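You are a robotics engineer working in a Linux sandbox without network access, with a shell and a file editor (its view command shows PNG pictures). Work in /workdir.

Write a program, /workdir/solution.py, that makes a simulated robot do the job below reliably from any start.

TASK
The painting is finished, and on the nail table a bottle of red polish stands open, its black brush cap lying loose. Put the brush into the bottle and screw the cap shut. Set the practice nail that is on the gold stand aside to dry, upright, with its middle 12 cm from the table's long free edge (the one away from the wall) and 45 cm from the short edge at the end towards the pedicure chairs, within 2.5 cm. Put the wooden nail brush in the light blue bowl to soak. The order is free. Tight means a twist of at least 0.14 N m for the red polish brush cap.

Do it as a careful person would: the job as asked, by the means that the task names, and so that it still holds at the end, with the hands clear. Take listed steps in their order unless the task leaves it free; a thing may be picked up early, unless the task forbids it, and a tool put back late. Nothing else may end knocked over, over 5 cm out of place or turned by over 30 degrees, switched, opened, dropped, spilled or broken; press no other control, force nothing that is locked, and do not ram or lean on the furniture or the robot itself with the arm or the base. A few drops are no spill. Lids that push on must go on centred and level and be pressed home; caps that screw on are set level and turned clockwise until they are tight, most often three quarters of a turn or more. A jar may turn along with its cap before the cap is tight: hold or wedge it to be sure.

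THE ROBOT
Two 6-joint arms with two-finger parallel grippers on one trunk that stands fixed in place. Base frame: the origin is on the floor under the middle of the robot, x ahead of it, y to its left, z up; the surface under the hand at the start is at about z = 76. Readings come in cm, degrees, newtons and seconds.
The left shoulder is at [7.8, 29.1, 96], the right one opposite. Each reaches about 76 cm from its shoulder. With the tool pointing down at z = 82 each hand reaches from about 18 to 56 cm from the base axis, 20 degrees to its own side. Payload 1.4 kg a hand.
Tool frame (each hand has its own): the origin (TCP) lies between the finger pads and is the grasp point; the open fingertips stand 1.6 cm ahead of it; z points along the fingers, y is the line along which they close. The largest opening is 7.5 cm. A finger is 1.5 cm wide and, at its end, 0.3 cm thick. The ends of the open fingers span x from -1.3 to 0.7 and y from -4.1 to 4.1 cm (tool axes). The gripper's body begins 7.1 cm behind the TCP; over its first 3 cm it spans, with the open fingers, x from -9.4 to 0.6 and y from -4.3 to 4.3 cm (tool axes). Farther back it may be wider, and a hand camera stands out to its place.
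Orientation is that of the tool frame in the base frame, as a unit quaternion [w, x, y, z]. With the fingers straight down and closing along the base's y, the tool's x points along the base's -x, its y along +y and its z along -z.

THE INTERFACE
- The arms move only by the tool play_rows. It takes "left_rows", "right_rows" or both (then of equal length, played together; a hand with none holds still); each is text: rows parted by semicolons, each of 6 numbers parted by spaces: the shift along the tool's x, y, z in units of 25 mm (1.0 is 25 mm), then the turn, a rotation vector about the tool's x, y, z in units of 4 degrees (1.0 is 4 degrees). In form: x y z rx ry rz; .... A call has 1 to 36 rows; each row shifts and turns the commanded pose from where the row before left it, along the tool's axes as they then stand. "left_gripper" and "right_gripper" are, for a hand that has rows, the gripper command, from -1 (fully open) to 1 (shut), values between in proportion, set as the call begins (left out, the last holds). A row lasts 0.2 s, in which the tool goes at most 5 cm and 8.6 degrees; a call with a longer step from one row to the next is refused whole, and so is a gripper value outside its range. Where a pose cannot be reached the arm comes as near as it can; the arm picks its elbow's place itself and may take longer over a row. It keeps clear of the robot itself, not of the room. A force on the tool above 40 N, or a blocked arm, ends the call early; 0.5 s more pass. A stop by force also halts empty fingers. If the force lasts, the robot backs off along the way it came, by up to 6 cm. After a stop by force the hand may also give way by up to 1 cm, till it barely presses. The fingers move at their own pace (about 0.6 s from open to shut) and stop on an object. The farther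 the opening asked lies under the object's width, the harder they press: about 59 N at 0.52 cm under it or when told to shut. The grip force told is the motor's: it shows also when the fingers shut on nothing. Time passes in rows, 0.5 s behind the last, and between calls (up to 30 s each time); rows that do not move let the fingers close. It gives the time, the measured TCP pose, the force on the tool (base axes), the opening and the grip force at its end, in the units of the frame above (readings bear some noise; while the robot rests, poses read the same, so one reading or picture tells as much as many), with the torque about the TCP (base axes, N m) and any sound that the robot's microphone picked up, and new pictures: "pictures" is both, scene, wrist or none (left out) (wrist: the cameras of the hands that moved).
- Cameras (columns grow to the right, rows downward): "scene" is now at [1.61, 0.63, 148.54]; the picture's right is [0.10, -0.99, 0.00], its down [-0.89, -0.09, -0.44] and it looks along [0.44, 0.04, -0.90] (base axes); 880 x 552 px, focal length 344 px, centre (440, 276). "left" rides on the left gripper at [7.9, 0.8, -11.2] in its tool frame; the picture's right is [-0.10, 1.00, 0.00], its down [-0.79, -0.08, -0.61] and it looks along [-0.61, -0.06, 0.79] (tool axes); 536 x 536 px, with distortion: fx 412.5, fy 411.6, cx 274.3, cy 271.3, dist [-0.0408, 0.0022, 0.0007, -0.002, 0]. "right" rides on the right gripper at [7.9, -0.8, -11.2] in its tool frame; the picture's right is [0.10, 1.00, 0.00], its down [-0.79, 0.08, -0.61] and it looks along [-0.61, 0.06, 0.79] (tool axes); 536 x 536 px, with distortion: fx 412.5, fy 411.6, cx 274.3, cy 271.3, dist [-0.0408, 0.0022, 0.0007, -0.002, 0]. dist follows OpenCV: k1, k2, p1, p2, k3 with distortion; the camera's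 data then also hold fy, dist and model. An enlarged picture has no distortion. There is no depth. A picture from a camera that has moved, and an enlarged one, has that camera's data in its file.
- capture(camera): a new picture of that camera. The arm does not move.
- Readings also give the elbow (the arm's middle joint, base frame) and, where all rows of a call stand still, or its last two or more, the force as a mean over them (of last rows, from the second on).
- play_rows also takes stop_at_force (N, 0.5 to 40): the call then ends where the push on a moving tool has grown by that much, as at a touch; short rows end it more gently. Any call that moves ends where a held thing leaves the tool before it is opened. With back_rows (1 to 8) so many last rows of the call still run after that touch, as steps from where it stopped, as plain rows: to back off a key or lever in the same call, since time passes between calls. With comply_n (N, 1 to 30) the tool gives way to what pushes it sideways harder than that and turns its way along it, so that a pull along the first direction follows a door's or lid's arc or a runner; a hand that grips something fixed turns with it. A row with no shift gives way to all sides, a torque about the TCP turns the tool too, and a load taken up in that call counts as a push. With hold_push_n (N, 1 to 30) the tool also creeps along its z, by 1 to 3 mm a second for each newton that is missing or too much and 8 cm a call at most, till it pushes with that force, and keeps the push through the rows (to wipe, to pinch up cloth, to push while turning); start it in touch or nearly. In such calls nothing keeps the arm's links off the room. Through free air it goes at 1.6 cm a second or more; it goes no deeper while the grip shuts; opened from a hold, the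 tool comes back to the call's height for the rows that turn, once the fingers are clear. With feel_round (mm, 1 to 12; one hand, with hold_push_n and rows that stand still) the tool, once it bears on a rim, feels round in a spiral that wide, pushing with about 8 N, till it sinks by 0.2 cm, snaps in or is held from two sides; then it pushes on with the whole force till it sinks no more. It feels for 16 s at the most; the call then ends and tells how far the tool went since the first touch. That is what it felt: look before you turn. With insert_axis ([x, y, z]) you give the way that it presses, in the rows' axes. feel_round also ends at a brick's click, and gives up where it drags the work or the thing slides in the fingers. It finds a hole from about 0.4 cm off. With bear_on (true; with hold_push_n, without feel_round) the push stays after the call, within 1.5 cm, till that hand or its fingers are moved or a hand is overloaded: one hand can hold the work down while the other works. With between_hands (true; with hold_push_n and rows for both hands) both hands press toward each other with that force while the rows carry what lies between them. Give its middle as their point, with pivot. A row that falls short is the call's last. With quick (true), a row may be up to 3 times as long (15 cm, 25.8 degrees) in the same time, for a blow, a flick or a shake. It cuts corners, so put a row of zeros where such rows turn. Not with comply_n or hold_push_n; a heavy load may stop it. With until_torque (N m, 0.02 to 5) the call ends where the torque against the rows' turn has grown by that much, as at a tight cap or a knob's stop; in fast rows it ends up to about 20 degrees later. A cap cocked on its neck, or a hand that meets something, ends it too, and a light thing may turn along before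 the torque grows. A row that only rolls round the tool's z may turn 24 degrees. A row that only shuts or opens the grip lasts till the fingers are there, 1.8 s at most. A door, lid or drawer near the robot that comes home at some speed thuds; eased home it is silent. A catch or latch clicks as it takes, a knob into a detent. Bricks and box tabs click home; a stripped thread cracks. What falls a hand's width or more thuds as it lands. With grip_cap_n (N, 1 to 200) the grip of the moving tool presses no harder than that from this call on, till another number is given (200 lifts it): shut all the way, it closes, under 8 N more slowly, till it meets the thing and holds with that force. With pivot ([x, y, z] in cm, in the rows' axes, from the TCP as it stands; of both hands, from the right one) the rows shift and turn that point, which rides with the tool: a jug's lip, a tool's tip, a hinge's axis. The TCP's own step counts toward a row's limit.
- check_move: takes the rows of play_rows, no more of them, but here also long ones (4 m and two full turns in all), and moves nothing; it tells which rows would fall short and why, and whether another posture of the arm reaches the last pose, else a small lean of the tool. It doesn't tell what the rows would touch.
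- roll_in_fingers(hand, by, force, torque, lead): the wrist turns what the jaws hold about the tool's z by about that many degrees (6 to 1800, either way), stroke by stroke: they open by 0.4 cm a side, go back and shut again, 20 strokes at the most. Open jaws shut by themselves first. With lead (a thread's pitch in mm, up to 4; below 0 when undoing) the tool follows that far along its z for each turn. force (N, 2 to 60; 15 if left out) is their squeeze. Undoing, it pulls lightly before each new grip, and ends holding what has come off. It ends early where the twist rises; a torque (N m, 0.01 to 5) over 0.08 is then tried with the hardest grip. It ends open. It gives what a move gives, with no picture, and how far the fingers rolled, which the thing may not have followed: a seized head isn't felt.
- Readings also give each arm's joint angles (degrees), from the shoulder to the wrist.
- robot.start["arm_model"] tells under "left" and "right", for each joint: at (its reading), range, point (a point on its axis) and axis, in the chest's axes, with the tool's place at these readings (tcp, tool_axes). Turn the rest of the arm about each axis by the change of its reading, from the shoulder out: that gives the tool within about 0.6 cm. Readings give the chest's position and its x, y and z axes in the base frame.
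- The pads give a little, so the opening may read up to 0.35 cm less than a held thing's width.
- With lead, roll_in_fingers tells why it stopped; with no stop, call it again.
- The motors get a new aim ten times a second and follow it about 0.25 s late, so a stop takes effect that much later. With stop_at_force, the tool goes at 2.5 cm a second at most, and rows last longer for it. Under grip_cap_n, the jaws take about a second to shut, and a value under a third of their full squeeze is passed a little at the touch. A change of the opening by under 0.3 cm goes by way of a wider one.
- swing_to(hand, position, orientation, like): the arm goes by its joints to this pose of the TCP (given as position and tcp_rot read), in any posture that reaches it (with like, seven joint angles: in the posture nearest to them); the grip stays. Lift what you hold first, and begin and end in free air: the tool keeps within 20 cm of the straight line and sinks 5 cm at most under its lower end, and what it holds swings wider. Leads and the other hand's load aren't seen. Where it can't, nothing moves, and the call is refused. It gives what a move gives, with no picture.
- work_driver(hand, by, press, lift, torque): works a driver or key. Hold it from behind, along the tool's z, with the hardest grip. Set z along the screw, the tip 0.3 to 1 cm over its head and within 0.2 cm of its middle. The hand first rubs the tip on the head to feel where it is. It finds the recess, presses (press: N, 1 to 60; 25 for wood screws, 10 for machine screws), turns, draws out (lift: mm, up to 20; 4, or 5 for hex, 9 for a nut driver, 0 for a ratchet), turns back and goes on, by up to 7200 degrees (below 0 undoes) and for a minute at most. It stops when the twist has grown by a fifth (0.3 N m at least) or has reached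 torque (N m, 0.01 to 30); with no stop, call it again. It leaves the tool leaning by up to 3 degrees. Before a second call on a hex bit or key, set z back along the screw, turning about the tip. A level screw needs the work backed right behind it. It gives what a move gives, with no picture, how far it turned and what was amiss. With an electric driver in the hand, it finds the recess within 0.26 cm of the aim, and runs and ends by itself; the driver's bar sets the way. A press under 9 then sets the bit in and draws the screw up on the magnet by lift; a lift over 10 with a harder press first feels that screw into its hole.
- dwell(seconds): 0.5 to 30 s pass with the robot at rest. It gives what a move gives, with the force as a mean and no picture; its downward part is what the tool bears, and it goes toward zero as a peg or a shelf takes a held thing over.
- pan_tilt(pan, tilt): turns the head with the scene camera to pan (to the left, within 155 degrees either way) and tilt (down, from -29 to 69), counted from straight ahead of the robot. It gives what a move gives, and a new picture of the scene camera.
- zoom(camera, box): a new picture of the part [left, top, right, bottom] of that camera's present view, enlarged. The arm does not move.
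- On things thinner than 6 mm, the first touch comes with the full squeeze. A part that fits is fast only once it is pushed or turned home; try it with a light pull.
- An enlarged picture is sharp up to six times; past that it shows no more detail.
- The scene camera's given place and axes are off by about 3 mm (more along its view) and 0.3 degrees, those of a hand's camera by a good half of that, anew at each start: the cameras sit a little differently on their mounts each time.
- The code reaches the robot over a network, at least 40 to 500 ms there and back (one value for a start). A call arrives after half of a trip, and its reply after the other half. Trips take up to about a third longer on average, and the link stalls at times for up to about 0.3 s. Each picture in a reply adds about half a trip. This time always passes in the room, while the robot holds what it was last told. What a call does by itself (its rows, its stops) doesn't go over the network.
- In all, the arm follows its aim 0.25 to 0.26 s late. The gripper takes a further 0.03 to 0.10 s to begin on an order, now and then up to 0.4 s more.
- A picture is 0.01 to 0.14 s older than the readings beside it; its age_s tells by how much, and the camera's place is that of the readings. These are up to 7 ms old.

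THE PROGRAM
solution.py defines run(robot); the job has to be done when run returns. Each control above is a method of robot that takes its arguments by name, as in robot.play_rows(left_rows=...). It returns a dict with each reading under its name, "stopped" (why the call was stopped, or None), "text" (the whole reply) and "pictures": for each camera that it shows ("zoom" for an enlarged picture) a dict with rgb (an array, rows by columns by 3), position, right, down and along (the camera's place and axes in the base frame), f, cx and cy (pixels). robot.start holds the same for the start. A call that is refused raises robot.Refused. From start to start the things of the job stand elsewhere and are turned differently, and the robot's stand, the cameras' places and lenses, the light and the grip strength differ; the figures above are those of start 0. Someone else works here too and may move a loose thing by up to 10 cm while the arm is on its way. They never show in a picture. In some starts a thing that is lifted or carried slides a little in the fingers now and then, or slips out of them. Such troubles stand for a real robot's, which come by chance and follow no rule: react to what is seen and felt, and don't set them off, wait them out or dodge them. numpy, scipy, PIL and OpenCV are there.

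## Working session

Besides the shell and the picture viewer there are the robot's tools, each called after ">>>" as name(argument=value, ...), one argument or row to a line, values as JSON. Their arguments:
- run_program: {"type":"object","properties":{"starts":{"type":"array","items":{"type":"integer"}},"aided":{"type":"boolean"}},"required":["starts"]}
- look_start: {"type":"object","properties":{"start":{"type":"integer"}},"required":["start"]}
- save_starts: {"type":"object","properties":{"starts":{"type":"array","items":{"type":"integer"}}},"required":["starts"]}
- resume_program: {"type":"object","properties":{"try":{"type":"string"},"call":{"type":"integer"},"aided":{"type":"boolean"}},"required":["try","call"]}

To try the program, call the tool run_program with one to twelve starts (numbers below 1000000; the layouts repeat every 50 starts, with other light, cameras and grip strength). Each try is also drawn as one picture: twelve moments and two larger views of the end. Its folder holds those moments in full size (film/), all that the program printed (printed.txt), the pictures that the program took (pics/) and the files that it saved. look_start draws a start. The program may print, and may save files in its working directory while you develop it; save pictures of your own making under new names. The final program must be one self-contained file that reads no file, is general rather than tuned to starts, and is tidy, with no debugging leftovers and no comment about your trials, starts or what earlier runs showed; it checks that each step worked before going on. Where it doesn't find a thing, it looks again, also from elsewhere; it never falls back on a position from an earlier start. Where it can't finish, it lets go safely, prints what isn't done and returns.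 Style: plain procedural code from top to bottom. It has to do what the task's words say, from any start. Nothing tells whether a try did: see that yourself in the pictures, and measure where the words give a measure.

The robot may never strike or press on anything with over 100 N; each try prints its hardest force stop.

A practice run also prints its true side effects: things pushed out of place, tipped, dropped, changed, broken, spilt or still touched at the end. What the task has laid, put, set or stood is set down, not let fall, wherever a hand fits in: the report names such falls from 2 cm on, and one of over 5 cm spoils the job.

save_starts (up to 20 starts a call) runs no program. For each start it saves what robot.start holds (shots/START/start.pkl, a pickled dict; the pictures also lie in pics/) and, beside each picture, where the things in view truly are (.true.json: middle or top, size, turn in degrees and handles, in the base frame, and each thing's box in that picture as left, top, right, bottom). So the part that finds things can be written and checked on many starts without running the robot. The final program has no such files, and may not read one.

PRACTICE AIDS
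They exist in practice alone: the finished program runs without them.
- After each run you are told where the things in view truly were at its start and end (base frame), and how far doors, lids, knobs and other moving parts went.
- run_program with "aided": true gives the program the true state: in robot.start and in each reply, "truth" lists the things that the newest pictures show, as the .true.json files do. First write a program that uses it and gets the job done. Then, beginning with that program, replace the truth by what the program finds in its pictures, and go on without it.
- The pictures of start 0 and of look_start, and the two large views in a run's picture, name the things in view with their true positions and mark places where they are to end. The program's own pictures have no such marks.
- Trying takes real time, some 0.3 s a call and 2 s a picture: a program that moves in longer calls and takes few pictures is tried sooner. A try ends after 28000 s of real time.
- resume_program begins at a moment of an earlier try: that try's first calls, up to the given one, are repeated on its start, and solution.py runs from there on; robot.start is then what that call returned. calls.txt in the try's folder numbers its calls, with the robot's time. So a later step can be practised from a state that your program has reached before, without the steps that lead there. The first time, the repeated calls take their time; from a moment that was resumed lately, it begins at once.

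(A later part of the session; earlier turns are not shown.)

```bash
cd /workdir; cat > dev/tab.py <<'E'
import json,pickle,glob
import numpy as np
for s in range(40):
    T={}
    for f in glob.glob(f'shots/{s}/pics/*.true.json'):
        for t in json.load(open(f))['things']: T[t['name']]=t
    d=pickle.load(open(f'shots/{s}/start.pkl','rb'))
    print('==',s,d['head pan, tilt'],d['pictures']['scene']['position'],d['pictures']['scene']['f'],d['pictures']['left']['f'],d['pictures']['left']['rgb'].shape, d['left_position'],d['right_position'])
    for n,t in sorted(T.items()):
        print('   ',n,t.get('centre',t.get('top')),t.get('size'),t.get('yaw'),t.get('tilt'), s, '' if 'size' in t else t)
E
python3 dev/tab.py > dev/tab.txt; grep == dev/tab.txt | tail -28;  cut -d[ -f1 dev/tab.txt | grep -v == | sort | uniq -c; grep "{" dev/tab.txt | head -5
cat > dev/tab2.py <<'E'
import json,pickle,glob
import numpy as np
for s in range(40):
    T={}
    for f in glob.glob(f'shots/{s}/pics/*.true.json'):
        for t in json.load(open(f))['things']: T[t['name']]=t
    o=f'{s:2d} '
    for n,k in [('nail table','tab'),('red polish','bot'),('red polish brush cap','cap'),('practice nail on the gold stand','gold'),('nail brush','br'),('soak bowl','bowl')]:
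        t=T.get(n)
        if t is None: o+=k+' none | '; continue
        c=t.get('centre',t.get('top'))
        o+=f"{k} {c[0]:.1f},{c[1]:5.1f} {t['yaw']:4.0f} | "
    print(o, T['soak bowl']['size'], T['nail brush']['size'] if 'nail brush' in T else '')
E
python3 dev/tab2.py
```

```text
== 12 [5.1, 65.7] [  1.36   0.53 148.33] 368.6 412.5 (536, 536, 3) [25.51, 9.51, 100.75] [29.22, -16.13, 100.73]
== 13 [-15.0, 57.4] [  2.12  -1.8  149.27] 353.0 412.5 (536, 536, 3) [30.07, 14.77, 100.74] [25.91, -8.73, 100.78]
== 14 [-20.4, 51.5] [  2.48  -2.65 150.01] 385.9 412.5 (536, 536, 3) [24.87, 11.38, 103.29] [25.51, -9.5, 100.82]
== 15 [2.1, 53.4] [  2.76   0.27 149.76] 439.1 412.5 (536, 536, 3) [25.52, 9.97, 100.7] [30.45, -14.44, 101.1]
== 16 [-16.3, 61.8] [  1.6   -1.81 148.75] 357.3 412.5 (536, 536, 3) [29.86, 14.97, 100.75] [26.43, -6.12, 100.76]
== 17 [-11.5, 50.3] [  2.91  -1.52 150.17] 413.6 412.5 (536, 536, 3) [30.77, 12.75, 100.82] [30.44, -14.55, 101.09]
== 18 [-8.3, 62.5] [  1.7   -0.92 148.68] 359.2 412.5 (536, 536, 3) [29.12, 16.06, 100.79] [26.61, -6.36, 100.76]
== 19 [-35.3, 68.8] [-4.0000e-02 -3.2300e+00  1.4801e+02] 344.2 412.5 (536, 536, 3) [30.59, 30.27, 100.74] [15.95, -53.79, 100.69]
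== 20 [-38.6, 53.5] [  1.15  -4.6  149.75] 457.1 412.5 (536, 536, 3) [39.85, 30.24, 88.49] [39.37, -30.19, 89.29]
== 21 [-20.7, 53.7] [  2.27  -2.6  149.73] 365.4 412.5 (536, 536, 3) [30.22, 14.29, 100.83] [30.65, -13.39, 100.79]
== 22 [3.6, 53.4] [  2.76   0.47 149.76] 428.6 412.5 (536, 536, 3) [27.85, 18.18, 100.72] [26.13, -8.17, 100.72]
== 23 [-9.7, 47.7] [  3.2   -1.33 150.53] 398.8 412.5 (536, 536, 3) [31.54, 23.81, 100.78] [26.48, -6.82, 100.72]
== 24 [10.0, 59.7] [  2.01   1.17 148.99] 412.0 412.5 (536, 536, 3) [24.8, 48.12, 100.56] [26.15, -7.93, 100.75]
== 25 [18.7, 63.4] [  1.34   2.01 148.58] 438.5 412.5 (536, 536, 3) [30.34, 13.58, 100.79] [25.51, -9.83, 100.69]
== 26 [0.1, 63.1] [1.7000e+00 1.0000e-02 1.4861e+02] 387.7 412.5 (536, 536, 3) [32.68, 22.09, 100.75] [26.27, -7.77, 100.79]
== 27 [4.2, 66.4] [  1.28   0.43 148.26] 334.4 412.5 (536, 536, 3) [25.76, 9.32, 100.75] [30.42, -13.22, 100.73]
== 28 [7.0, 56.9] [  2.35   0.86 149.32] 421.1 412.5 (536, 536, 3) [26.86, 3.6, 100.92] [32.0, -22.9, 100.74]
== 29 [19.8, 64.0] [  1.23   2.11 148.51] 402.5 412.5 (536, 536, 3) [27.78, 18.29, 100.76] [26.35, -7.3, 100.74]
== 30 [15.1, 66.8] [  1.04   1.52 148.21] 434.1 412.5 (536, 536, 3) [27.8, 18.25, 100.73] [26.86, -4.27, 100.8]
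== 31 [33.7, 62.8] [  0.68   3.52 148.64] 406.0 412.5 (536, 536, 3) [31.26, 23.87, 100.75] [25.88, -8.98, 100.74]
== 32 [1.6, 53.2] [  2.79   0.2  149.79] 440.1 412.5 (536, 536, 3) [24.96, 47.88, 100.69] [30.74, -12.78, 100.77]
== 33 [19.7, 51.6] [  2.5    2.54 149.99] 335.7 412.5 (536, 536, 3) [25.71, 9.17, 102.98] [28.72, -16.57, 100.72]
== 34 [20.0, 62.3] [  1.41   2.19 148.69] 334.3 412.5 (536, 536, 3) [29.49, 15.57, 100.85] [24.69, -11.37, 103.28]
== 35 [18.3, 64.2] [  1.26   1.94 148.48] 377.2 412.5 (536, 536, 3) [27.67, 18.4, 100.74] [25.99, -8.07, 100.82]
== 36 [18.1, 66.1] [  1.04   1.85 148.28] 445.1 412.5 (536, 536, 3) [28.42, 17.17, 100.77] [26.51, -6.77, 100.78]
== 37 [-15.5, 61.8] [  1.62  -1.72 148.75] 360.9 412.5 (536, 536, 3) [32.24, 22.88, 100.74] [25.74, -9.33, 100.73]
== 38 [2.8, 49.9] [  3.11   0.38 150.23] 420.7 412.5 (536, 536, 3) [25.93, 46.38, 100.58] [25.71, -9.42, 100.77]
== 39 [8.9, 62.6] [  1.68   0.98 148.66] 419.3 412.5 (536, 536, 3) [30.54, 13.21, 100.82] [29.82, -14.75, 100.74]
     19     coral polish 
     26     coral polish brush cap 
      1     cotton swab 
      1     kitchen timer 
      1     lotion cup 
      1     massage lotion bottle 
      1     massage lotion pump 
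     40     nail brush 
      7     nail lamp 
      5     nail lamp key 
      1     nail lamp plug 
     40     nail table 
     36     pink polish 
     39     pink polish brush cap 
      9     practice nail on the black stand 
      3     practice nail on the blue stand 
     39     practice nail on the gold stand 
      4     practice nail on the green stand 
     24     practice nail on the grey stand 
     40     red polish 
     39     red polish brush cap 
     40     soak bowl 
      1     white buffer block 
      6     yellow hand towel 
    massage lotion pump [51.0, 70.8, 91.6] None None None 11 {'name': 'massage lotion pump', 'centre': [51.0, 70.8, 91.6], 'handles': [[52.0, 71.8, 92.5]], 'moves': 'slides', 'axis': [0.0, 0.0, -1.0], 'now': -0.0, 'shut_open': [0.0, 1.3]}
    nail lamp key [53.7, 39.6, 85.9] None None None 11 {'name': 'nail lamp key', 'centre': [53.7, 39.6, 85.9], 'handles': [[53.7, 39.6, 86.1]], 'moves': 'slides', 'axis': [0.0, 0.0, -1.0], 'now': -0.0, 'shut_open': [0.0, 0.2], 'box': [231, 410, 251, 424]}
    yellow hand towel [28.7, 54.4, 76.3] None None None 11 {'name': 'yellow hand towel', 'centre': [28.7, 54.4, 76.3], 'corners': [[9.1, 54.3, 76.3], [28.3, 32.9, 76.3], [48.7, 52.5, 76.3], [29.5, 73.9, 76.3]], 'top_z': 76.6, 'own_corners': [[28.3, 32.9, 76.3], [48.7, 52.5, 76.3], [29.5, 73.9, 76.3], [9.1, 54.3, 76.3]], 'lies_open': 1.0, 'box': [112, -6, 553, 309]}
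    nail lamp key [53.7, 39.6, 85.9] None None None 30 {'name': 'nail lamp key', 'centre': [53.7, 39.6, 85.9], 'handles': [[53.7, 39.6, 86.1]], 'moves': 'slides', 'axis': [0.0, 0.0, -1.0], 'now': -0.0, 'shut_open': [0.0, 0.2]}
    yellow hand towel [28.7, 54.4, 76.3] None None None 30 {'name': 'yellow hand towel', 'centre': [28.7, 54.4, 76.3], 'corners': [[9.1, 54.3, 76.3], [28.3, 32.9, 76.3], [48.7, 52.5, 76.3], [29.5, 73.9, 76.3]], 'top_z': 76.6, 'own_corners': [[28.3, 32.9, 76.3], [48.7, 52.5, 76.3], [29.5, 73.9, 76.3], [9.1, 54.3, 76.3]], 'lies_open': 1.0, 'box': [455, 12, 552, 175]}
 0 tab 65.5, -2.5    0 | bot 37.4,  3.0  -71 | cap 44.6, -2.1    3 | gold 60.5,-12.4    7 | br 57.6, 18.0  130 | bowl 45.2,-13.1 -115 |  [14.0, 13.6, 5.6] [9.5, 3.6, 3.4]
 1 tab 70.5, -7.5    0 | bot 62.4, 10.9 -159 | cap 50.3,-10.1    0 | gold 58.3,-10.1   89 | br 69.9, 18.5  -20 | bowl 51.5,-28.6   16 |  [14.0, 13.6, 5.6] [9.5, 3.6, 3.4]
 2 tab 60.5, -7.5    0 | bot 49.2,  1.9  147 | cap 40.3,-10.1    0 | gold 61.5, -0.4  -43 | br 57.7, 14.5  -51 | bowl 40.8,-26.8  148 |  [14.0, 13.6, 5.6] [9.5, 3.6, 3.4]
 3 tab 70.5,-12.5    0 | bot 64.9,  0.7  -19 | cap 50.3,-15.1    0 | gold 61.5,-23.1   98 | br 68.1, 12.7  -91 | bowl 47.7,-38.1   21 |  [14.0, 13.6, 5.6] [9.5, 3.6, 3.4]
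 4 tab 65.5, -7.5    0 | bot 47.0, 18.9  -62 | cap 45.3,-10.1    0 | gold 55.1, -4.6   89 | br 59.3, 26.5  113 | bowl 43.1,-23.0   28 |  [14.0, 13.6, 5.6] [9.5, 3.6, 3.4]
 5 tab 70.5, -7.5    0 | bot 54.9,  0.3  145 | cap 50.3,-10.1    0 | gold 52.3,-15.5 -108 | br 65.8, 21.5  166 | bowl 39.7,-22.6  -80 |  [14.0, 13.6, 5.6] [9.5, 3.6, 3.4]
 6 tab 65.5, -7.5    0 | bot 56.8,  7.6  -80 | cap 45.3,-10.1    0 | gold 52.8, -2.1  -52 | br 65.8, 21.4   53 | bowl 46.4,-20.4   59 |  [14.0, 13.6, 5.6] [9.5, 3.6, 3.4]
 7 tab 65.5, -7.5    0 | bot 50.7,  9.4  -10 | cap 45.3,-10.1    0 | gold 52.0,-15.4 -176 | br 58.5, 24.3  171 | bowl 42.2,-34.6  -91 |  [14.0, 13.6, 5.6] [9.5, 3.6, 3.4]
 8 tab 70.5, -2.5    0 | bot 52.5, 18.5   43 | cap 50.3, -5.1    0 | gold 59.1, -0.2  -30 | br 67.0, 13.9  -11 | bowl 49.6,-22.9   27 |  [14.0, 13.6, 5.6] [9.5, 3.6, 3.4]
 9 tab 60.5,-12.5    0 | bot 32.6, -6.7 -180 | cap 40.3,-15.1    0 | gold 61.7, -2.5  -70 | br 58.8,  4.3 -166 | bowl 35.3,-24.4 -131 |  [14.0, 13.6, 5.6] [9.5, 3.6, 3.4]
10 tab 60.5, -2.5    0 | bot 38.2,  6.8 -157 | cap 40.3, -5.1    0 | gold 46.5, -6.1   38 | br 64.4,  9.3   14 | bowl 32.0,-15.6  127 |  [14.0, 13.6, 5.6] [9.5, 3.6, 3.4]
11 tab 65.8, 12.7   45 | bot 40.7, 17.9   -7 | cap 53.3, -3.4   45 | gold 56.1,  4.4  132 | br 33.7, 29.5   12 | bowl 60.9,-22.9  -10 |  [14.0, 13.6, 5.6] [9.5, 3.6, 3.4]
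12 tab 70.5,-12.5    0 | bot 50.6, -4.5  -13 | cap 50.3,-15.1    0 | gold 64.0,-15.0 -123 | br 61.3,  3.0  -42 | bowl 48.6,-34.2  102 |  [14.0, 13.6, 5.6] [9.5, 3.6, 3.4]
13 tab 65.5, -2.5    0 | bot 38.9,  2.1  -89 | cap 45.3, -5.1    0 | gold 53.8,  4.6 -178 | br 65.8, 22.8  140 | bowl 42.7,-20.9  -55 |  [14.0, 13.6, 5.6] [9.5, 3.6, 3.4]
14 tab 65.5, -7.5    0 | bot 54.6,  4.6   93 | cap 45.0, -8.5    1 | gold 62.9,-16.3    0 | br 65.9, 15.6   50 | bowl 45.6,-18.9 -112 |  [14.0, 13.6, 5.6] [9.5, 3.6, 3.4]
15 tab 65.5, -7.5    0 | bot 33.2,  7.1   -2 | cap 45.3,-10.1    0 | gold 60.7,-13.1  -66 | br 60.4,  8.3   36 | bowl 40.0,-22.6 -153 |  [14.0, 13.6, 5.6] [9.5, 3.6, 3.4]
16 tab 70.5, -2.5    0 | bot 54.8,  7.3   68 | cap 50.3, -5.1    0 | gold 62.3, -8.1  144 | br 62.2, 33.1    4 | bowl 42.3,-17.1   42 |  [14.0, 13.6, 5.6] [9.5, 3.6, 3.4]
17 tab 70.5, -7.5    0 | bot 43.8, -1.2  -79 | cap 50.3,-10.1    0 | gold 59.4, -7.8  -46 | br 57.1, 18.8   26 | bowl 38.2,-25.8  -92 |  [14.0, 13.6, 5.6] [9.5, 3.6, 3.4]
18 tab 65.5, -7.5    0 | bot 38.8, 14.0 -101 | cap 45.4, -6.1   -1 | gold 54.0, -5.4   58 | br 61.8, 25.5 -121 | bowl 44.1,-18.7 -148 |  [14.0, 13.6, 5.6] [9.5, 3.6, 3.4]
19 tab 41.0,-51.6  -45 | bot 35.2,-38.7  -43 | cap 24.9,-39.1  -45 | gold 29.3,-40.9 -150 | br 60.7,-22.1  -66 | bowl 6.2,-51.1   43 |  [14.0, 13.6, 5.6] [9.5, 3.6, 3.4]
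20 tab 41.0,-51.6  -45 | bot 40.7,-24.2 -141 | cap 24.9,-39.2  -45 | gold none | br 57.5,-20.6   83 | bowl 5.8,-50.2 -149 |  [14.0, 13.6, 5.6] [9.5, 3.6, 3.4]
21 tab 65.5, -7.5    0 | bot 40.0,  3.1 -153 | cap 45.3,-10.1    0 | gold 59.1,-12.0   52 | br 67.2,  2.2  -97 | bowl 35.7,-22.1   30 |  [14.0, 13.6, 5.6] [9.5, 3.6, 3.4]
22 tab 65.5, -2.5    0 | bot 41.1, 11.1   80 | cap 45.3, -5.1    0 | gold 57.3, -1.7  166 | br 63.9, 26.8 -158 | bowl 44.6,-18.2 -124 |  [14.0, 13.6, 5.6] [9.5, 3.6, 3.4]
23 tab 70.5, -2.5    0 | bot 46.3, 15.2  154 | cap 50.3, -5.1    0 | gold 61.3, -4.3  -40 | br 61.6, 32.1   89 | bowl 44.3,-26.1   82 |  [14.0, 13.6, 5.6] [9.5, 3.6, 3.4]
24 tab 70.5, -7.5    0 | bot 58.7, 18.3 -118 | cap 50.3,-10.1    0 | gold 59.9, -5.8  -40 | br 66.7, 12.9  109 | bowl 47.4,-23.0   46 |  [14.0, 13.6, 5.6] [9.5, 3.6, 3.4]
25 tab 60.5, -7.5    0 | bot 34.3,  1.4  -25 | cap 40.3,-10.1    0 | gold 51.5, -7.3  -88 | br 41.1, 13.1   96 | bowl 42.0,-30.2    7 |  [14.0, 13.6, 5.6] [9.5, 3.6, 3.4]
26 tab 70.5, -2.5    0 | bot 44.7, 10.0  -17 | cap 50.3, -5.1    0 | gold 62.5, -0.9   23 | br 55.2, 20.6 -166 | bowl 45.6,-25.3  -78 |  [14.0, 13.6, 5.6] [9.5, 3.6, 3.4]
27 tab 65.5,-12.5    0 | bot 54.4,  0.4  -94 | cap 45.3,-15.1    0 | gold 62.0,-19.1  -59 | br 49.3, 17.7 -178 | bowl 41.2,-25.2  -37 |  [14.0, 13.6, 5.6] [9.5, 3.6, 3.4]
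28 tab 60.5,-12.5    0 | bot 33.9, -6.3   85 | cap 40.3,-15.1    0 | gold 55.9,-21.6 -172 | br 63.1, -3.1  -10 | bowl 40.2,-39.6  -28 |  [14.0, 13.6, 5.6] [9.5, 3.6, 3.4]
29 tab 60.5, -7.5    0 | bot 49.5, 12.0   73 | cap 40.3,-10.1    0 | gold 57.0,-15.4   97 | br 48.5, 25.3  -29 | bowl 35.3,-19.6  119 |  [14.0, 13.6, 5.6] [9.5, 3.6, 3.4]
30 tab 65.8, 12.7   45 | bot 35.4, 16.3 -131 | cap 53.3, -3.4   45 | gold 63.5, -0.6   69 | br 50.4, 28.3 -105 | bowl 58.8,-24.5   44 |  [14.0, 13.6, 5.6] [9.5, 3.6, 3.4]
31 tab 65.8, 12.7   45 | bot 44.1, 15.6  165 | cap 53.3, -3.4   45 | gold 52.6,  5.2  -75 | br 51.3, 21.6   87 | bowl 61.4,-17.8   72 |  [14.0, 13.6, 5.6] [9.5, 3.6, 3.4]
32 tab 65.5, -7.5    0 | bot 48.6, 17.9  -27 | cap 45.3,-10.1    0 | gold 57.9,-12.4  179 | br 56.8, 10.1 -154 | bowl 39.4,-19.6  108 |  [14.0, 13.6, 5.6] [9.5, 3.6, 3.4]
33 tab 65.5,-12.5    0 | bot 35.0, -3.2    4 | cap 45.3,-15.1    0 | gold 56.4,-18.9  180 | br 64.0, 22.4   45 | bowl 34.5,-20.7  -90 |  [14.0, 13.6, 5.6] [9.5, 3.6, 3.4]
34 tab 72.8,  5.6   45 | bot 40.9, 14.0  110 | cap none | gold 64.8, -2.3  127 | br 45.0, 28.1   60 | bowl 61.6,-28.2  -35 |  [14.0, 13.6, 5.6] [9.5, 3.6, 3.4]
35 tab 65.8, 12.7   45 | bot 46.0, 12.9 -169 | cap 53.3, -3.4   45 | gold 56.4,  3.0   49 | br 54.2, 20.7 -115 | bowl 62.6,-22.0 -141 |  [14.0, 13.6, 5.6] [9.5, 3.6, 3.4]
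36 tab 65.8, 12.7   45 | bot 43.1,  5.5  100 | cap 53.3, -3.4   45 | gold 63.9,  2.7  179 | br 36.8, 18.6  128 | bowl 63.2,-23.5 -139 |  [14.0, 13.6, 5.6] [9.5, 3.6, 3.4]
37 tab 65.5, -7.5    0 | bot 41.5, 12.3 -103 | cap 45.3,-10.1    0 | gold 51.8, -2.6   80 | br 58.7, 27.0  107 | bowl 40.4,-20.5  -61 |  [14.0, 13.6, 5.6] [9.5, 3.6, 3.4]
38 tab 65.5, -7.5    0 | bot 52.8,  7.0  -28 | cap 45.3,-10.1    0 | gold 55.3, -7.4  -97 | br 53.1, 15.3 -143 | bowl 41.3,-31.4  -12 |  [14.0, 13.6, 5.6] [9.5, 3.6, 3.4]
39 tab 60.5, -7.5    0 | bot 57.2,  8.5 -136 | cap 40.3,-10.1    0 | gold 56.1,-17.1   66 | br 42.7, 18.6  103 | bowl 34.2,-21.4 -124 |  [14.0, 13.6, 5.6] [9.5, 3.6, 3.4]
```

```bash
cd /workdir; cat > solution.py <<'E'
import numpy as np, pickle
def run(robot):
    out=[]
    print({k:v for k,v in robot.start.items() if k not in('pictures','arm_model','text')})
    for hand,s in(('left',1),('right',-1)):
        r=robot.swing_to(hand=hand,position=[22,s*48,101],orientation=[0,0,1,0])
        print(r['text'])
    r=robot.pan_tilt(pan=0,tilt=52); print(r['text']); out.append(r)
    p=r['pictures']['scene']
    for t in r['truth']['things'] if isinstance(r['truth'],dict) else r['truth']:
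        print(t)
        if t['name'] in('red polish','red polish brush cap','practice nail on the gold stand','nail brush','soak bowl') and 'box' in t:
            b=t['box']; u,v=(b[0]+b[2])/2,(b[1]+b[3])/2
            z=robot.zoom(camera='scene',box=[int(u-73),int(v-46),int(u+73),int(v+46)])
            print(z['text'],{k:(v if k!='rgb' else v.shape) for k,v in z['pictures']['zoom'].items()}); out.append(z)
    z=robot.zoom(camera='scene',box=[300,150,400,250]);print({k:(v if k!='rgb' else v.shape) for k,v in z['pictures']['zoom'].items()})
    z=robot.zoom(camera='left',box=[150,150,400,400]);print({k:(v if k!='rgb' else v.shape) for k,v in z['pictures']['zoom'].items()})
    for pan in (60,-60,110):
        r=robot.pan_tilt(pan=pan,tilt=35); out.append(r)
    pickle.dump(out,open('out.pkl','wb'))
E
```

```text
(no output)
```

>>> run_program(
  starts=[0],
  aided=true,
)

```text
start 0: the program ran to its end; ended at 14 s after 8 calls; force stops 0; side effects: none; picture: runs/004_start0/film.png
truly, at the start (base frame, cm): red polish middle [37.4, 3.0, 78.4], turned -71.0 degrees; practice nail on the gold stand middle [60.5, -12.4, 77.3], turned 7.0 degrees; nail table top [65.5, -2.5, 76.0], turned 0.0 degrees; nail brush middle [57.6, 18.0, 77.7], turned 130.0 degrees; soak bowl middle [45.2, -13.1, 78.8], turned -115.0 degrees; red polish brush cap middle [44.6, -2.1, 77.1], turned 3.0 degrees; pink polish brush cap middle [60.0, 5.0, 80.2], turned -90.0 degrees; pink polish middle [60.0, 5.0, 78.4], turned -90.0 degrees; practice nail on the grey stand middle [59.7, -18.5, 77.3], turned 0.0 degrees; coral polish brush cap middle [66.0, -2.0, 80.2], turned -70.0 degrees
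truly, at the end (base frame, cm): red polish middle [37.4, 3.0, 78.4], turned -71.0 degrees; nail brush middle [57.6, 18.0, 77.7], turned 130.0 degrees; soak bowl middle [45.2, -13.1, 78.8], turned -115.0 degrees

left_ft_torque: [0.05, 0.01, 0.05]
left_grip_width: 7.53
left_grasp_force: 0.0
left_joint angles: [-41.4, 0.7, 0.0, 97.3, 81.9, 90.4, -41.4]
left_elbow: [7.75, 31.48, 122.29]
right_position: [22.27, -48.32, 100.92]
right_tcp_rot: [-0.001, 0.002, 1.0, -0.009]
right_contact_force: [3.7, -2.0, 1.6]
right_ft_torque: [-0.1, 0.03, -0.02]
right_grip_width: 7.51
right_grasp_force: 0.0
right_joint angles: [-41.0, 0.7, 0.0, 97.3, 81.4, 90.9, -40.7]
right_elbow: [7.6, -31.51, 122.52]
chest position: [-0.0, 0.0, 96.0]
chest axes: [[1.0, -0.0001, 0.0], [0.0001, 1.0, 0.0], [0.0, 0.0, 1.0]]
head pan, tilt: [5.8, 63.6]
time_s: 4.8
left_position: [22.14, 48.24, 100.91]
left_tcp_rot: [-0.001, 0.0, 1.0, 0.004]
left_contact_force: [3.7, 1.2, 1.0]
left_ft_torque: [0.08, 0.02, 0.06]
left_grip_width: 7.53
left_grasp_force: 0.0
left_joint angles: [-41.4, 0.7, 0.0, 97.3, 81.9, 90.4, -41.4]
left_elbow: [7.75, 31.48, 122.29]
right_position: [22.18, -48.24, 100.95]
right_tcp_rot: [-0.003, 0.003, 1.0, -0.007]
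right_contact_force: [2.3, -1.9, 1.0]
right_ft_torque: [-0.06, 0.02, -0.05]
right_grip_width: 7.51
right_grasp_force: 0.0
right_joint angles: [-41.1, 0.7, 0.0, 97.3, 81.7, 90.9, -40.7]
right_elbow: [7.6, -31.51, 122.52]
chest position: [-0.0, 0.0, 96.0]
chest axes: [[1.0, 0.0, 0.0], [0.0, 1.0, 0.0], [0.0, 0.0, 1.0]]
head pan, tilt: [-0.1, 52.0]
{'name': 'red polish', 'centre': [37.4, 3.0, 78.4], 'size': [3.4, 3.4, 4.9], 'yaw': -71.0, 'tilt': 0, 'foot_top_z': [76.0, 80.9]}
{'name': 'practice nail on the gold stand', 'centre': [60.5, -12.4, 77.3], 'size': [3.8, 3.8, 2.6], 'yaw': 7.0, 'tilt': 0, 'foot_top_z': [76.0, 78.6]}
{'name': 'nail table', 'top': [65.5, -2.5, 76.0], 'size': [72.0, 140.0], 'yaw': 0.0}
{'name': 'nail brush', 'centre': [57.6, 18.0, 77.7], 'size': [9.5, 3.6, 3.4], 'yaw': 130.0, 'tilt': 0, 'foot_top_z': [76.0, 79.4]}
{'name': 'soak bowl', 'centre': [45.2, -13.1, 78.8], 'size': [14.0, 13.6, 5.6], 'yaw': -115.0, 'tilt': 0, 'foot_top_z': [76.0, 81.6]}
{'position': array([ 2.9100e+00, -1.0000e-02,  1.4994e+02]), 'right': array([-0.0015, -1.    ,  0.    ]), 'down': array([-0.7882,  0.0012, -0.6155]), 'along': array([ 0.6155, -0.0009, -0.7882]), 'f': 1897.8, 'cx': 936.8, 'cy': 695.5, 'age_s': 0.041, 'rgb': (552, 880, 3)}
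{'position': array([ 14.29,  49.05, 112.2 ]), 'right': array([0.1003, 0.9949, 0.006 ]), 'down': array([ 0.7892, -0.0832,  0.6086]), 'along': array([ 0.6059, -0.0563, -0.7935]), 'f': 874.9, 'cx': 265.7, 'cy': 260.2, 'age_s': 0.022, 'rgb': (536, 536, 3)}
```

```bash
cd /workdir; ls -R runs/004_start0; cat runs/004_start0/calls.txt
```

```text
runs/004_start0:
calls.txt
film
film.png
out.pkl
pics
printed.txt
solution.py

runs/004_start0/film:
00_0s.png
01_0s.png
02_5s.png
03_5s.png
04_7s.png
05_7s.png
06_10s.png
07_10s.png
08_13s.png
09_13s.png
10_14s.png
11_14s.png

runs/004_start0/pics:
000_left.json
000_left.png
000_right.json
000_right.png
000_scene.json
000_scene.png
003_scene.json
003_scene.png
004_zoom.json
004_zoom.png
005_zoom.json
005_zoom.png
006_scene.json
006_scene.png
007_scene.json
007_scene.png
008_scene.json
008_scene.png
1 1.6 s swing_to
2 3.5 s swing_to
3 4.8 s pan_tilt
4 5.1 s zoom
5 5.4 s zoom
6 7.3 s pan_tilt
7 10.0 s pan_tilt
8 13.3 s pan_tilt
```

View /workdir/runs/004_start0/film.png

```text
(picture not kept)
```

```bash
cd /workdir; cat > solution.py <<'E'
import numpy as np, pickle
def proj(p,X):
    d=np.array(X)-p['position']; z=d@p['along']
    return p['cx']+p['f']*(d@p['right'])/z, p['cy']+p['f']*(d@p['down'])/z
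def run(robot):
    out=[]
    print(type(robot.start['truth']), robot.start['truth'])
    for hand,s in(('left',1),('right',-1)):
        r=robot.swing_to(hand=hand,position=[22,s*48,101],orientation=[0,0,1,0])
    r=robot.pan_tilt(pan=0,tilt=52);  out.append(r)
    p=r['pictures']['scene']
    for X in [(37.4,3,78.4),(44.6,-2.1,77),(62,-16,77),(57.6,18,77.7)]:
        u,v=proj(p,X)
        z=robot.zoom(camera='scene',box=[int(u-73),int(v-46),int(u+73),int(v+46)]); out.append(z)
    z=robot.zoom(camera='scene',box=[220,130,660,406]); out.append(z)
    print(z['truth'])
    pickle.dump(out,open('out.pkl','wb'))
E
```

```text
(no output)
```

>>> run_program(
  starts=[0],
  aided=true,
)

```text
start 0: the program ran to its end; ended at 6 s after 8 calls; force stops 0; side effects: none; picture: runs/005_start0/film.png
truly, at the start (base frame, cm): red polish middle [37.4, 3.0, 78.4], turned -71.0 degrees; practice nail on the gold stand middle [60.5, -12.4, 77.3], turned 7.0 degrees; nail table top [65.5, -2.5, 76.0], turned 0.0 degrees; nail brush middle [57.6, 18.0, 77.7], turned 130.0 degrees; soak bowl middle [45.2, -13.1, 78.8], turned -115.0 degrees; red polish brush cap middle [44.6, -2.1, 77.1], turned 3.0 degrees; pink polish brush cap middle [60.0, 5.0, 80.2], turned -90.0 degrees; pink polish middle [60.0, 5.0, 78.4], turned -90.0 degrees; practice nail on the grey stand middle [59.7, -18.5, 77.3], turned 0.0 degrees; coral polish brush cap middle [66.0, -2.0, 80.2], turned -70.0 degrees
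truly, at the end (base frame, cm): red polish middle [37.4, 3.0, 78.4], turned -71.0 degrees; practice nail on the gold stand middle [60.5, -12.4, 77.3], turned 7.0 degrees; nail table top [65.5, -2.5, 76.0], turned 0.0 degrees; nail brush middle [57.6, 18.0, 77.7], turned 130.0 degrees; soak bowl middle [45.2, -13.1, 78.8], turned -115.0 degrees
<class 'list'> [{'name': 'red polish', 'centre': [37.4, 3.0, 78.4], 'size': [3.4, 3.4, 4.9], 'yaw': -71.0, 'tilt': 0, 'foot_top_z': [76.0, 80.9]}, {'name': 'practice nail on the gold stand', 'centre': [60.5, -12.4, 77.3], 'size': [3.8, 3.8, 2.6], 'yaw': 7.0, 'tilt': 0, 'foot_top_z': [76.0, 78.6]}, {'name': 'nail table', 'top': [65.5, -2.5, 76.0], 'size': [72.0, 140.0], 'yaw': 0.0}, {'name': 'nail brush', 'centre': [57.6, 18.0, 77.7], 'size': [9.5, 3.6, 3.4], 'yaw': 130.0, 'tilt': 0, 'foot_top_z': [76.0, 79.4]}, {'name': 'soak bowl', 'centre': [45.2, -13.1, 78.8], 'size': [14.0, 13.6, 5.6], 'yaw': -115.0, 'tilt': 0, 'foot_top_z': [76.0, 81.6]}, {'name': 'red polish brush cap', 'centre': [44.6, -2.1, 77.1], 'size': [2.2, 2.2, 6.8], 'yaw': 3.0, 'tilt': 95, 'foot_top_z': [75.6, 78.7]}, {'name': 'pink polish brush cap', 'centre': [60.0, 5.0, 80.2], 'size': [2.2, 2.2, 6.8], 'yaw': -90.0, 'tilt': 0, 'foot_top_z': [76.9, 83.6]}, {'name': 'pink polish', 'centre': [60.0, 5.0, 78.4], 'size': [3.4, 3.4, 4.9], 'yaw': -90.0, 'tilt': 0, 'foot_top_z': [76.0, 80.9]}, {'name': 'practice nail on the grey stand', 'centre': [59.7, -18.5, 77.3], 'size': [3.8, 3.8, 2.6], 'yaw': 0.0, 'tilt': 0, 'foot_top_z': [76.0, 78.6]}, {'name': 'coral polish brush cap', 'centre': [66.0, -2.0, 80.2], 'size': [2.2, 2.2, 6.8], 'yaw': -70.0, 'tilt': 0, 'foot_top_z': [76.9, 83.6]}]
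[{'name': 'red polish', 'centre': [37.4, 3.0, 78.4], 'size': [3.4, 3.4, 4.9], 'yaw': -71.0, 'tilt': 0, 'foot_top_z': [76.0, 80.9]}, {'name': 'practice nail on the gold stand', 'centre': [60.5, -12.4, 77.3], 'size': [3.8, 3.8, 2.6], 'yaw': 7.0, 'tilt': 0, 'foot_top_z': [76.0, 78.6]}, {'name': 'nail table', 'top': [65.5, -2.5, 76.0], 'size': [72.0, 140.0], 'yaw': 0.0}, {'name': 'nail brush', 'centre': [57.6, 18.0, 77.7], 'size': [9.5, 3.6, 3.4], 'yaw': 130.0, 'tilt': 0, 'foot_top_z': [76.0, 79.4]}, {'name': 'soak bowl', 'centre': [45.2, -13.1, 78.8], 'size': [14.0, 13.6, 5.6], 'yaw': -115.0, 'tilt': 0, 'foot_top_z': [76.0, 81.6]}]
```

```bash
cd /workdir; cat > dev/mont.py <<'E'
import sys,cv2,numpy as np
# mont.py out cols scale files...
out,cols,sc=sys.argv[1],int(sys.argv[2]),float(sys.argv[3])
ims=[]
for f in sys.argv[4:]:
    crop=None
    if ':' in f: f,c=f.split(':'); crop=[int(x) for x in c.split(',')]
    im=cv2.imread(f)
    if crop: im=im[crop[1]:crop[3],crop[0]:crop[2]]
    im=cv2.resize(im,None,fx=sc,fy=sc,interpolation=cv2.INTER_AREA if sc<1 else cv2.INTER_CUBIC)
    cv2.putText(im,f.split('/')[-1][:-4],(3,12),0,0.4,(0,255,0),1)
    ims.append(im)
h=max(i.shape[0] for i in ims); w=max(i.shape[1] for i in ims)
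rows=(len(ims)+cols-1)//cols
M=np.zeros((rows*h,cols*w,3),np.uint8)
for k,i in enumerate(ims): M[(k//cols)*h:(k//cols)*h+i.shape[0],(k%cols)*w:(k%cols)*w+i.shape[1]]=i
cv2.imwrite(out,M)
E
python3 dev/mont.py /tmp/m.png 2 0.85 runs/005_start0/pics/00[4-7]_zoom.png; ls runs/005_start0/pics
```

```text
000_left.json
000_left.png
000_right.json
000_right.png
000_scene.json
000_scene.png
003_scene.json
003_scene.png
004_zoom.json
004_zoom.png
005_zoom.json
005_zoom.png
006_zoom.json
006_zoom.png
007_zoom.json
007_zoom.png
008_zoom.json
008_zoom.png
```

View /tmp/m.png

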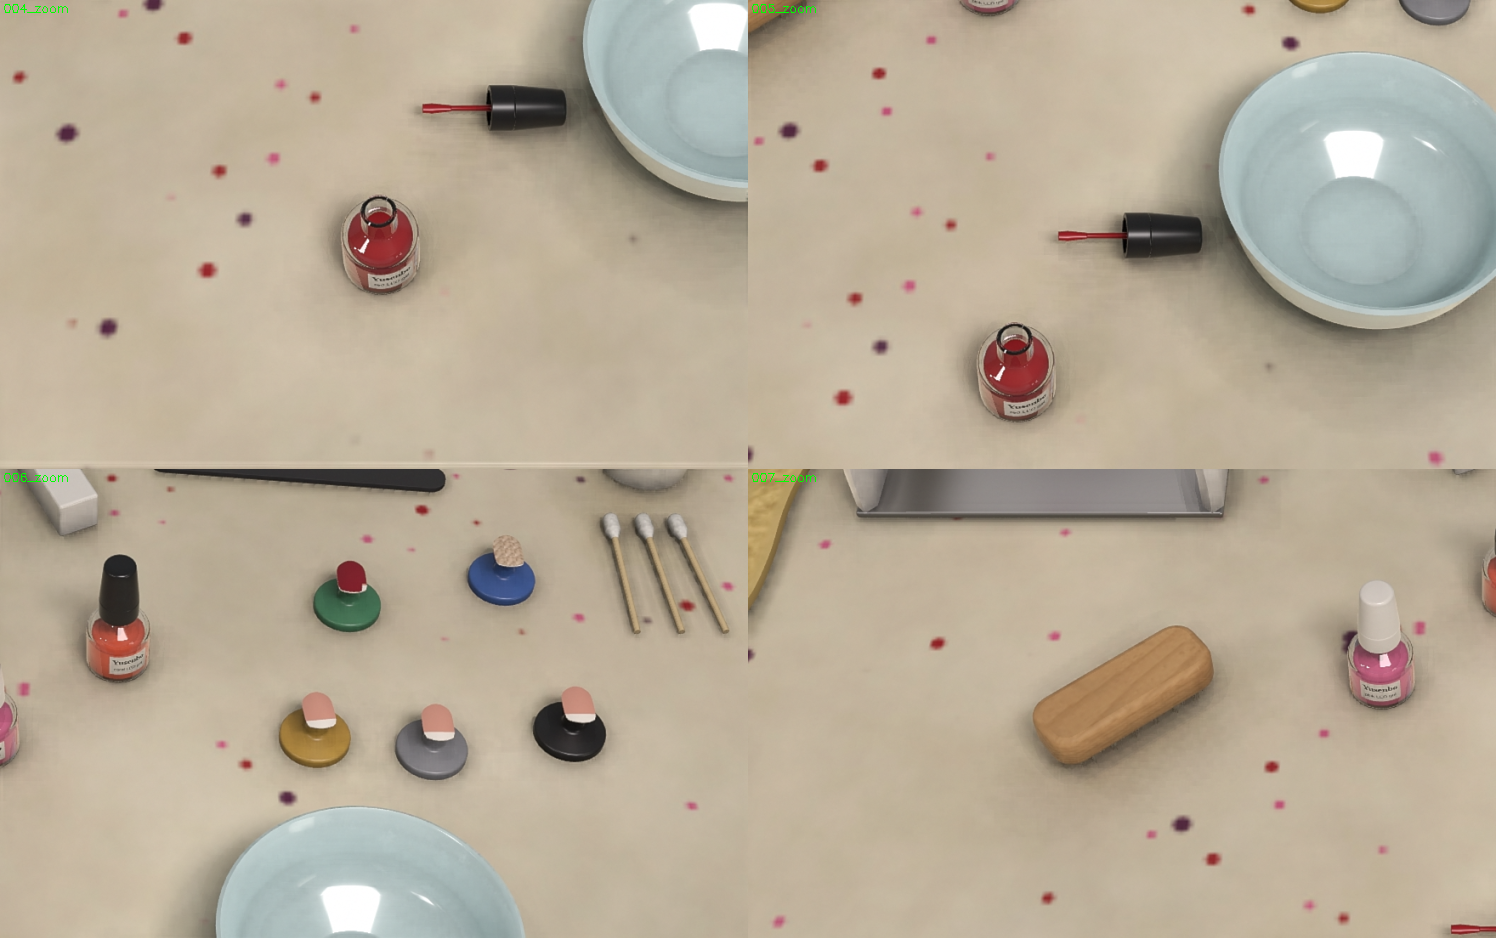

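View /workdir/runs/005_start0/pics/008_zoom.png

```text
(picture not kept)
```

```bash
cd /workdir; cat > dev/lib0.py <<'E'
import numpy as np, pickle, time, cv2
from scipy.spatial.transform import Rotation as Rot
def proj(p,X):
    d=np.array(X)-p['position']; z=d@p['along']
    return p['cx']+p['f']*(d@p['right'])/z, p['cy']+p.get('fy',p['f'])*(d@p['down'])/z
def q2R(q): return Rot.from_quat([q[1],q[2],q[3],q[0]]).as_matrix()
def R2q(R):
    q=Rot.from_matrix(R).as_quat(); return [float(q[3]),float(q[0]),float(q[1]),float(q[2])]
def rot(ax,deg): 
    ax=np.array(ax,float); return Rot.from_rotvec(ax/np.linalg.norm(ax)*np.radians(deg)).as_matrix()
DOWN=np.diag([-1.,1,-1])
def ori(yaw,tilt): # tilt>0: fingers point forward (camera side goes down)
    return rot([0,0,1],yaw)@rot([0,1,0],-tilt)@DOWN
def pose(r,h): return np.array(r[h+'_position'],float),q2R(r[h+'_tcp_rot'])
def rows_between(p0,R0,p1,R1,step=4.,turn=8.):
    rv=Rot.from_matrix(R0.T@R1).as_rotvec()
    n=max(1,int(np.ceil(max(np.linalg.norm(p1-p0)/step,np.degrees(np.linalg.norm(rv))/turn))))
    rows=[];R=R0
    for i in range(n):
        rows.append(np.r_[R.T@(p1-p0)/n/2.5,np.degrees(rv)/n/4]); R=R@Rot.from_rotvec(rv/n).as_matrix()
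    return rows
def txt(rows): return ';'.join(' '.join('%.5f'%v for v in r) for r in rows)
def err(r,h,p,R):
    a,A=pose(r,h); return np.round(a-p,2),np.round(np.degrees(Rot.from_matrix(A@R.T).as_rotvec()),2)
E
cat dev/lib0.py > solution.py; cat >> solution.py <<'E'
def run(robot):
    out=[robot.start]
    r=robot.swing_to(hand='left',position=[22,48,101],orientation=[0,0,1,0])
    r=robot.pan_tilt(pan=0,tilt=55);  out.append(r)
    sc=r['pictures']['scene']
    h='right'
    p,R=np.array([38,-12,95.]),ori(0,0)
    r=robot.swing_to(hand=h,position=list(p),orientation=R2q(R)); print('swing',err(r,h,p,R))
    for i in range(3):
        r=robot.play_rows(right_rows='0 0 0 0 0 0'); print('zero',err(r,h,p,R),r['time_s'])
    print(r['text']); print(r.keys())
    c=robot.check_move(right_rows='0 0 1 0 0 0;-20 0 0 0 0 0'); print(c)
    for d in [(0,0,-.1)]*5+[(0,0,.1)]*5+[(0,.1,0)]*6+[(0,-.1,0)]*6+[(.1,0,0)]*6+[(-.1,0,0)]*6:
        p1=p+d
        r=robot.play_rows(right_rows=txt(rows_between(p,R,p1,R))); p=p1; print(d,r[h+'_position'],err(r,h,p,R),r[h+'_contact_force'],r[h+'_joint angles'])
    for p1,R1,g in [((45,-5,105),rot([1,0,0],0)@ori(20,90)@rot([0,0,1],90),-1),((45,-5,105),ori(20,90)@rot([0,0,1],90),1),((45,-5,105),ori(20,90),-1),((40,0,120),ori(40,115)@rot([0,0,1],-90),-1)]:
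        p1=np.array(p1,float)
        rows=rows_between(p,R,p1,R1)
        print(robot.check_move(right_rows=txt(rows))['text'])
        r=robot.play_rows(right_rows=txt(rows),right_gripper=g,pictures='both'); p,R=p1,R1; print(r['stopped'],err(r,h,p,R),r[h+'_joint angles'],r[h+'_grip_width']); out.append(r)
        u,v=proj(sc,p-6*R[:,2])
        z=robot.zoom(camera='scene',box=[int(u-160),max(0,int(v-100)),int(u+160),int(v+100)]); out.append(z)
    pickle.dump(out,open('out.pkl','wb'))
E
```

```text
(no output)
```

>>> run_program(
  starts=[0],
  aided=true,
)

```text
start 0: the program ran to its end; ended at 51 s after 53 calls; force stops 0; side effects: none; picture: runs/006_start0/film.png
truly, at the start (base frame, cm): red polish middle [37.4, 3.0, 78.4], turned -71.0 degrees; practice nail on the gold stand middle [60.5, -12.4, 77.3], turned 7.0 degrees; nail table top [65.5, -2.5, 76.0], turned 0.0 degrees; nail brush middle [57.6, 18.0, 77.7], turned 130.0 degrees; soak bowl middle [45.2, -13.1, 78.8], turned -115.0 degrees; red polish brush cap middle [44.6, -2.1, 77.1], turned 3.0 degrees; pink polish brush cap middle [60.0, 5.0, 80.2], turned -90.0 degrees; pink polish middle [60.0, 5.0, 78.4], turned -90.0 degrees; practice nail on the grey stand middle [59.7, -18.5, 77.3], turned 0.0 degrees; coral polish brush cap middle [66.0, -2.0, 80.2], turned -70.0 degrees
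truly, at the end (base frame, cm): red polish middle [37.4, 3.0, 78.4], turned -71.0 degrees; practice nail on the gold stand middle [60.5, -12.4, 77.3], turned 7.0 degrees; nail brush middle [57.6, 18.0, 77.7], turned 130.0 degrees; soak bowl middle [45.2, -13.1, 78.8], turned -115.0 degrees; red polish brush cap middle [44.6, -2.1, 77.1], turned 3.0 degrees; pink polish brush cap middle [60.0, 5.0, 80.2], turned -90.0 degrees
array([-0.11, -0.34, -0.23])) [-1.5, 0.4, -0.2] [26.5, 30.5, 0.0, 72.2, 77.0, 90.2, 26.7]
(0.1, 0, 0) [38.07, -11.93, 95.14] (array([-0.03,  0.07,  0.14]), array([-0.11, -0.23, -0.23])) [-4.8, -1.6, -2.1] [26.4, 30.6, 0.0, 72.2, 77.2, 90.2, 26.6]
(0.1, 0, 0) [38.07, -11.92, 95.14] (array([-0.13,  0.08,  0.14]), array([-0.11, -0.23, -0.23])) [-3.2, -1.8, 0.2] [26.4, 30.6, 0.0, 72.2, 77.2, 90.2, 26.6]
(0.1, 0, 0) [38.19, -11.89, 95.16] (array([-0.11,  0.11,  0.16]), array([-0.23, -0.23, -0.23])) [-4.9, -1.6, -0.9] [26.4, 31.0, 0.0, 71.5, 77.4, 90.2, 26.6]
(0.1, 0, 0) [38.19, -11.89, 95.17] (array([-0.21,  0.11,  0.17]), array([-0.11, -0.23, -0.23])) [-5.4, -1.2, -0.3] [26.4, 31.0, 0.0, 71.5, 77.4, 90.2, 26.6]
(0.1, 0, 0) [38.35, -11.92, 95.21] (array([-0.15,  0.08,  0.21]), array([-0.11, -0.34, -0.23])) [-5.4, -2.7, -1.7] [26.2, 31.2, 0.0, 71.0, 77.6, 90.2, 26.5]
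(0.1, 0, 0) [38.45, -11.95, 95.28] (array([-0.15,  0.05,  0.28]), array([-0.11, -0.34, -0.23])) [-6.0, -2.5, -1.2] [26.2, 31.3, 0.0, 70.6, 77.8, 90.2, 26.4]
(-0.1, 0, 0) [38.46, -11.95, 95.28] (array([-0.04,  0.05,  0.28]), array([-0.11, -0.34, -0.23])) [-1.0, 0.6, 0.4] [26.2, 31.3, 0.0, 70.7, 77.8, 90.2, 26.4]
(-0.1, 0, 0) [38.43, -11.92, 95.27] (array([0.03, 0.08, 0.27]), array([-0.11, -0.34, -0.23])) [0.5, 0.4, 1.2] [26.2, 31.3, 0.0, 70.8, 77.7, 90.2, 26.4]
(-0.1, 0, 0) [38.27, -12.0, 95.05] (array([-0.03,  0.  ,  0.05]), array([-0.34,  0.  , -0.23])) [2.6, 1.9, 1.1] [26.2, 31.2, 0.0, 71.4, 77.6, 90.2, 26.4]
(-0.1, 0, 0) [38.2, -12.03, 94.98] (array([ 0.  , -0.03, -0.02]), array([-0.34,  0.23, -0.23])) [2.6, 1.4, 1.7] [26.2, 31.2, 0.0, 71.6, 77.5, 90.2, 26.4]
(-0.1, 0, 0) [38.13, -12.06, 94.88] (array([ 0.03, -0.06, -0.12]), array([-0.34,  0.34, -0.23])) [3.1, 1.7, 0.8] [26.2, 31.2, 0.0, 71.9, 77.4, 90.2, 26.4]
(-0.1, 0, 0) [38.07, -12.03, 94.85] (array([ 0.07, -0.03, -0.15]), array([-0.46,  0.46, -0.11])) [4.2, 1.6, 0.7] [26.3, 31.2, 0.0, 72.0, 77.4, 90.2, 26.4]
every row is in reach
None (array([ 0.06, -0.14,  0.34]), array([-0.15, -0.49, -0.08])) [31.2, 2.7, 0.0, 143.9, -57.0, 101.3, 89.6] 7.51
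every row is in reach
None (array([ 0.04, -0.16,  0.3 ]), array([-0.21, -0.44, -0.12])) [31.1, 2.7, 0.0, 144.0, -57.0, 101.2, 89.6] 0.02
every row is in reach
None (array([-0.09, -0.12, -0.15]), array([0.13, 0.19, 0.2 ])) [39.3, -1.8, 0.0, 136.7, -44.8, 109.1, 0.3] 7.5
every row is in reach
None (array([ 0.03,  0.01, -0.93]), array([-0.17,  0.91,  0.12])) [50.4, 1.0, 0.0, 134.3, -69.8, 99.5, -93.9] 7.5
```

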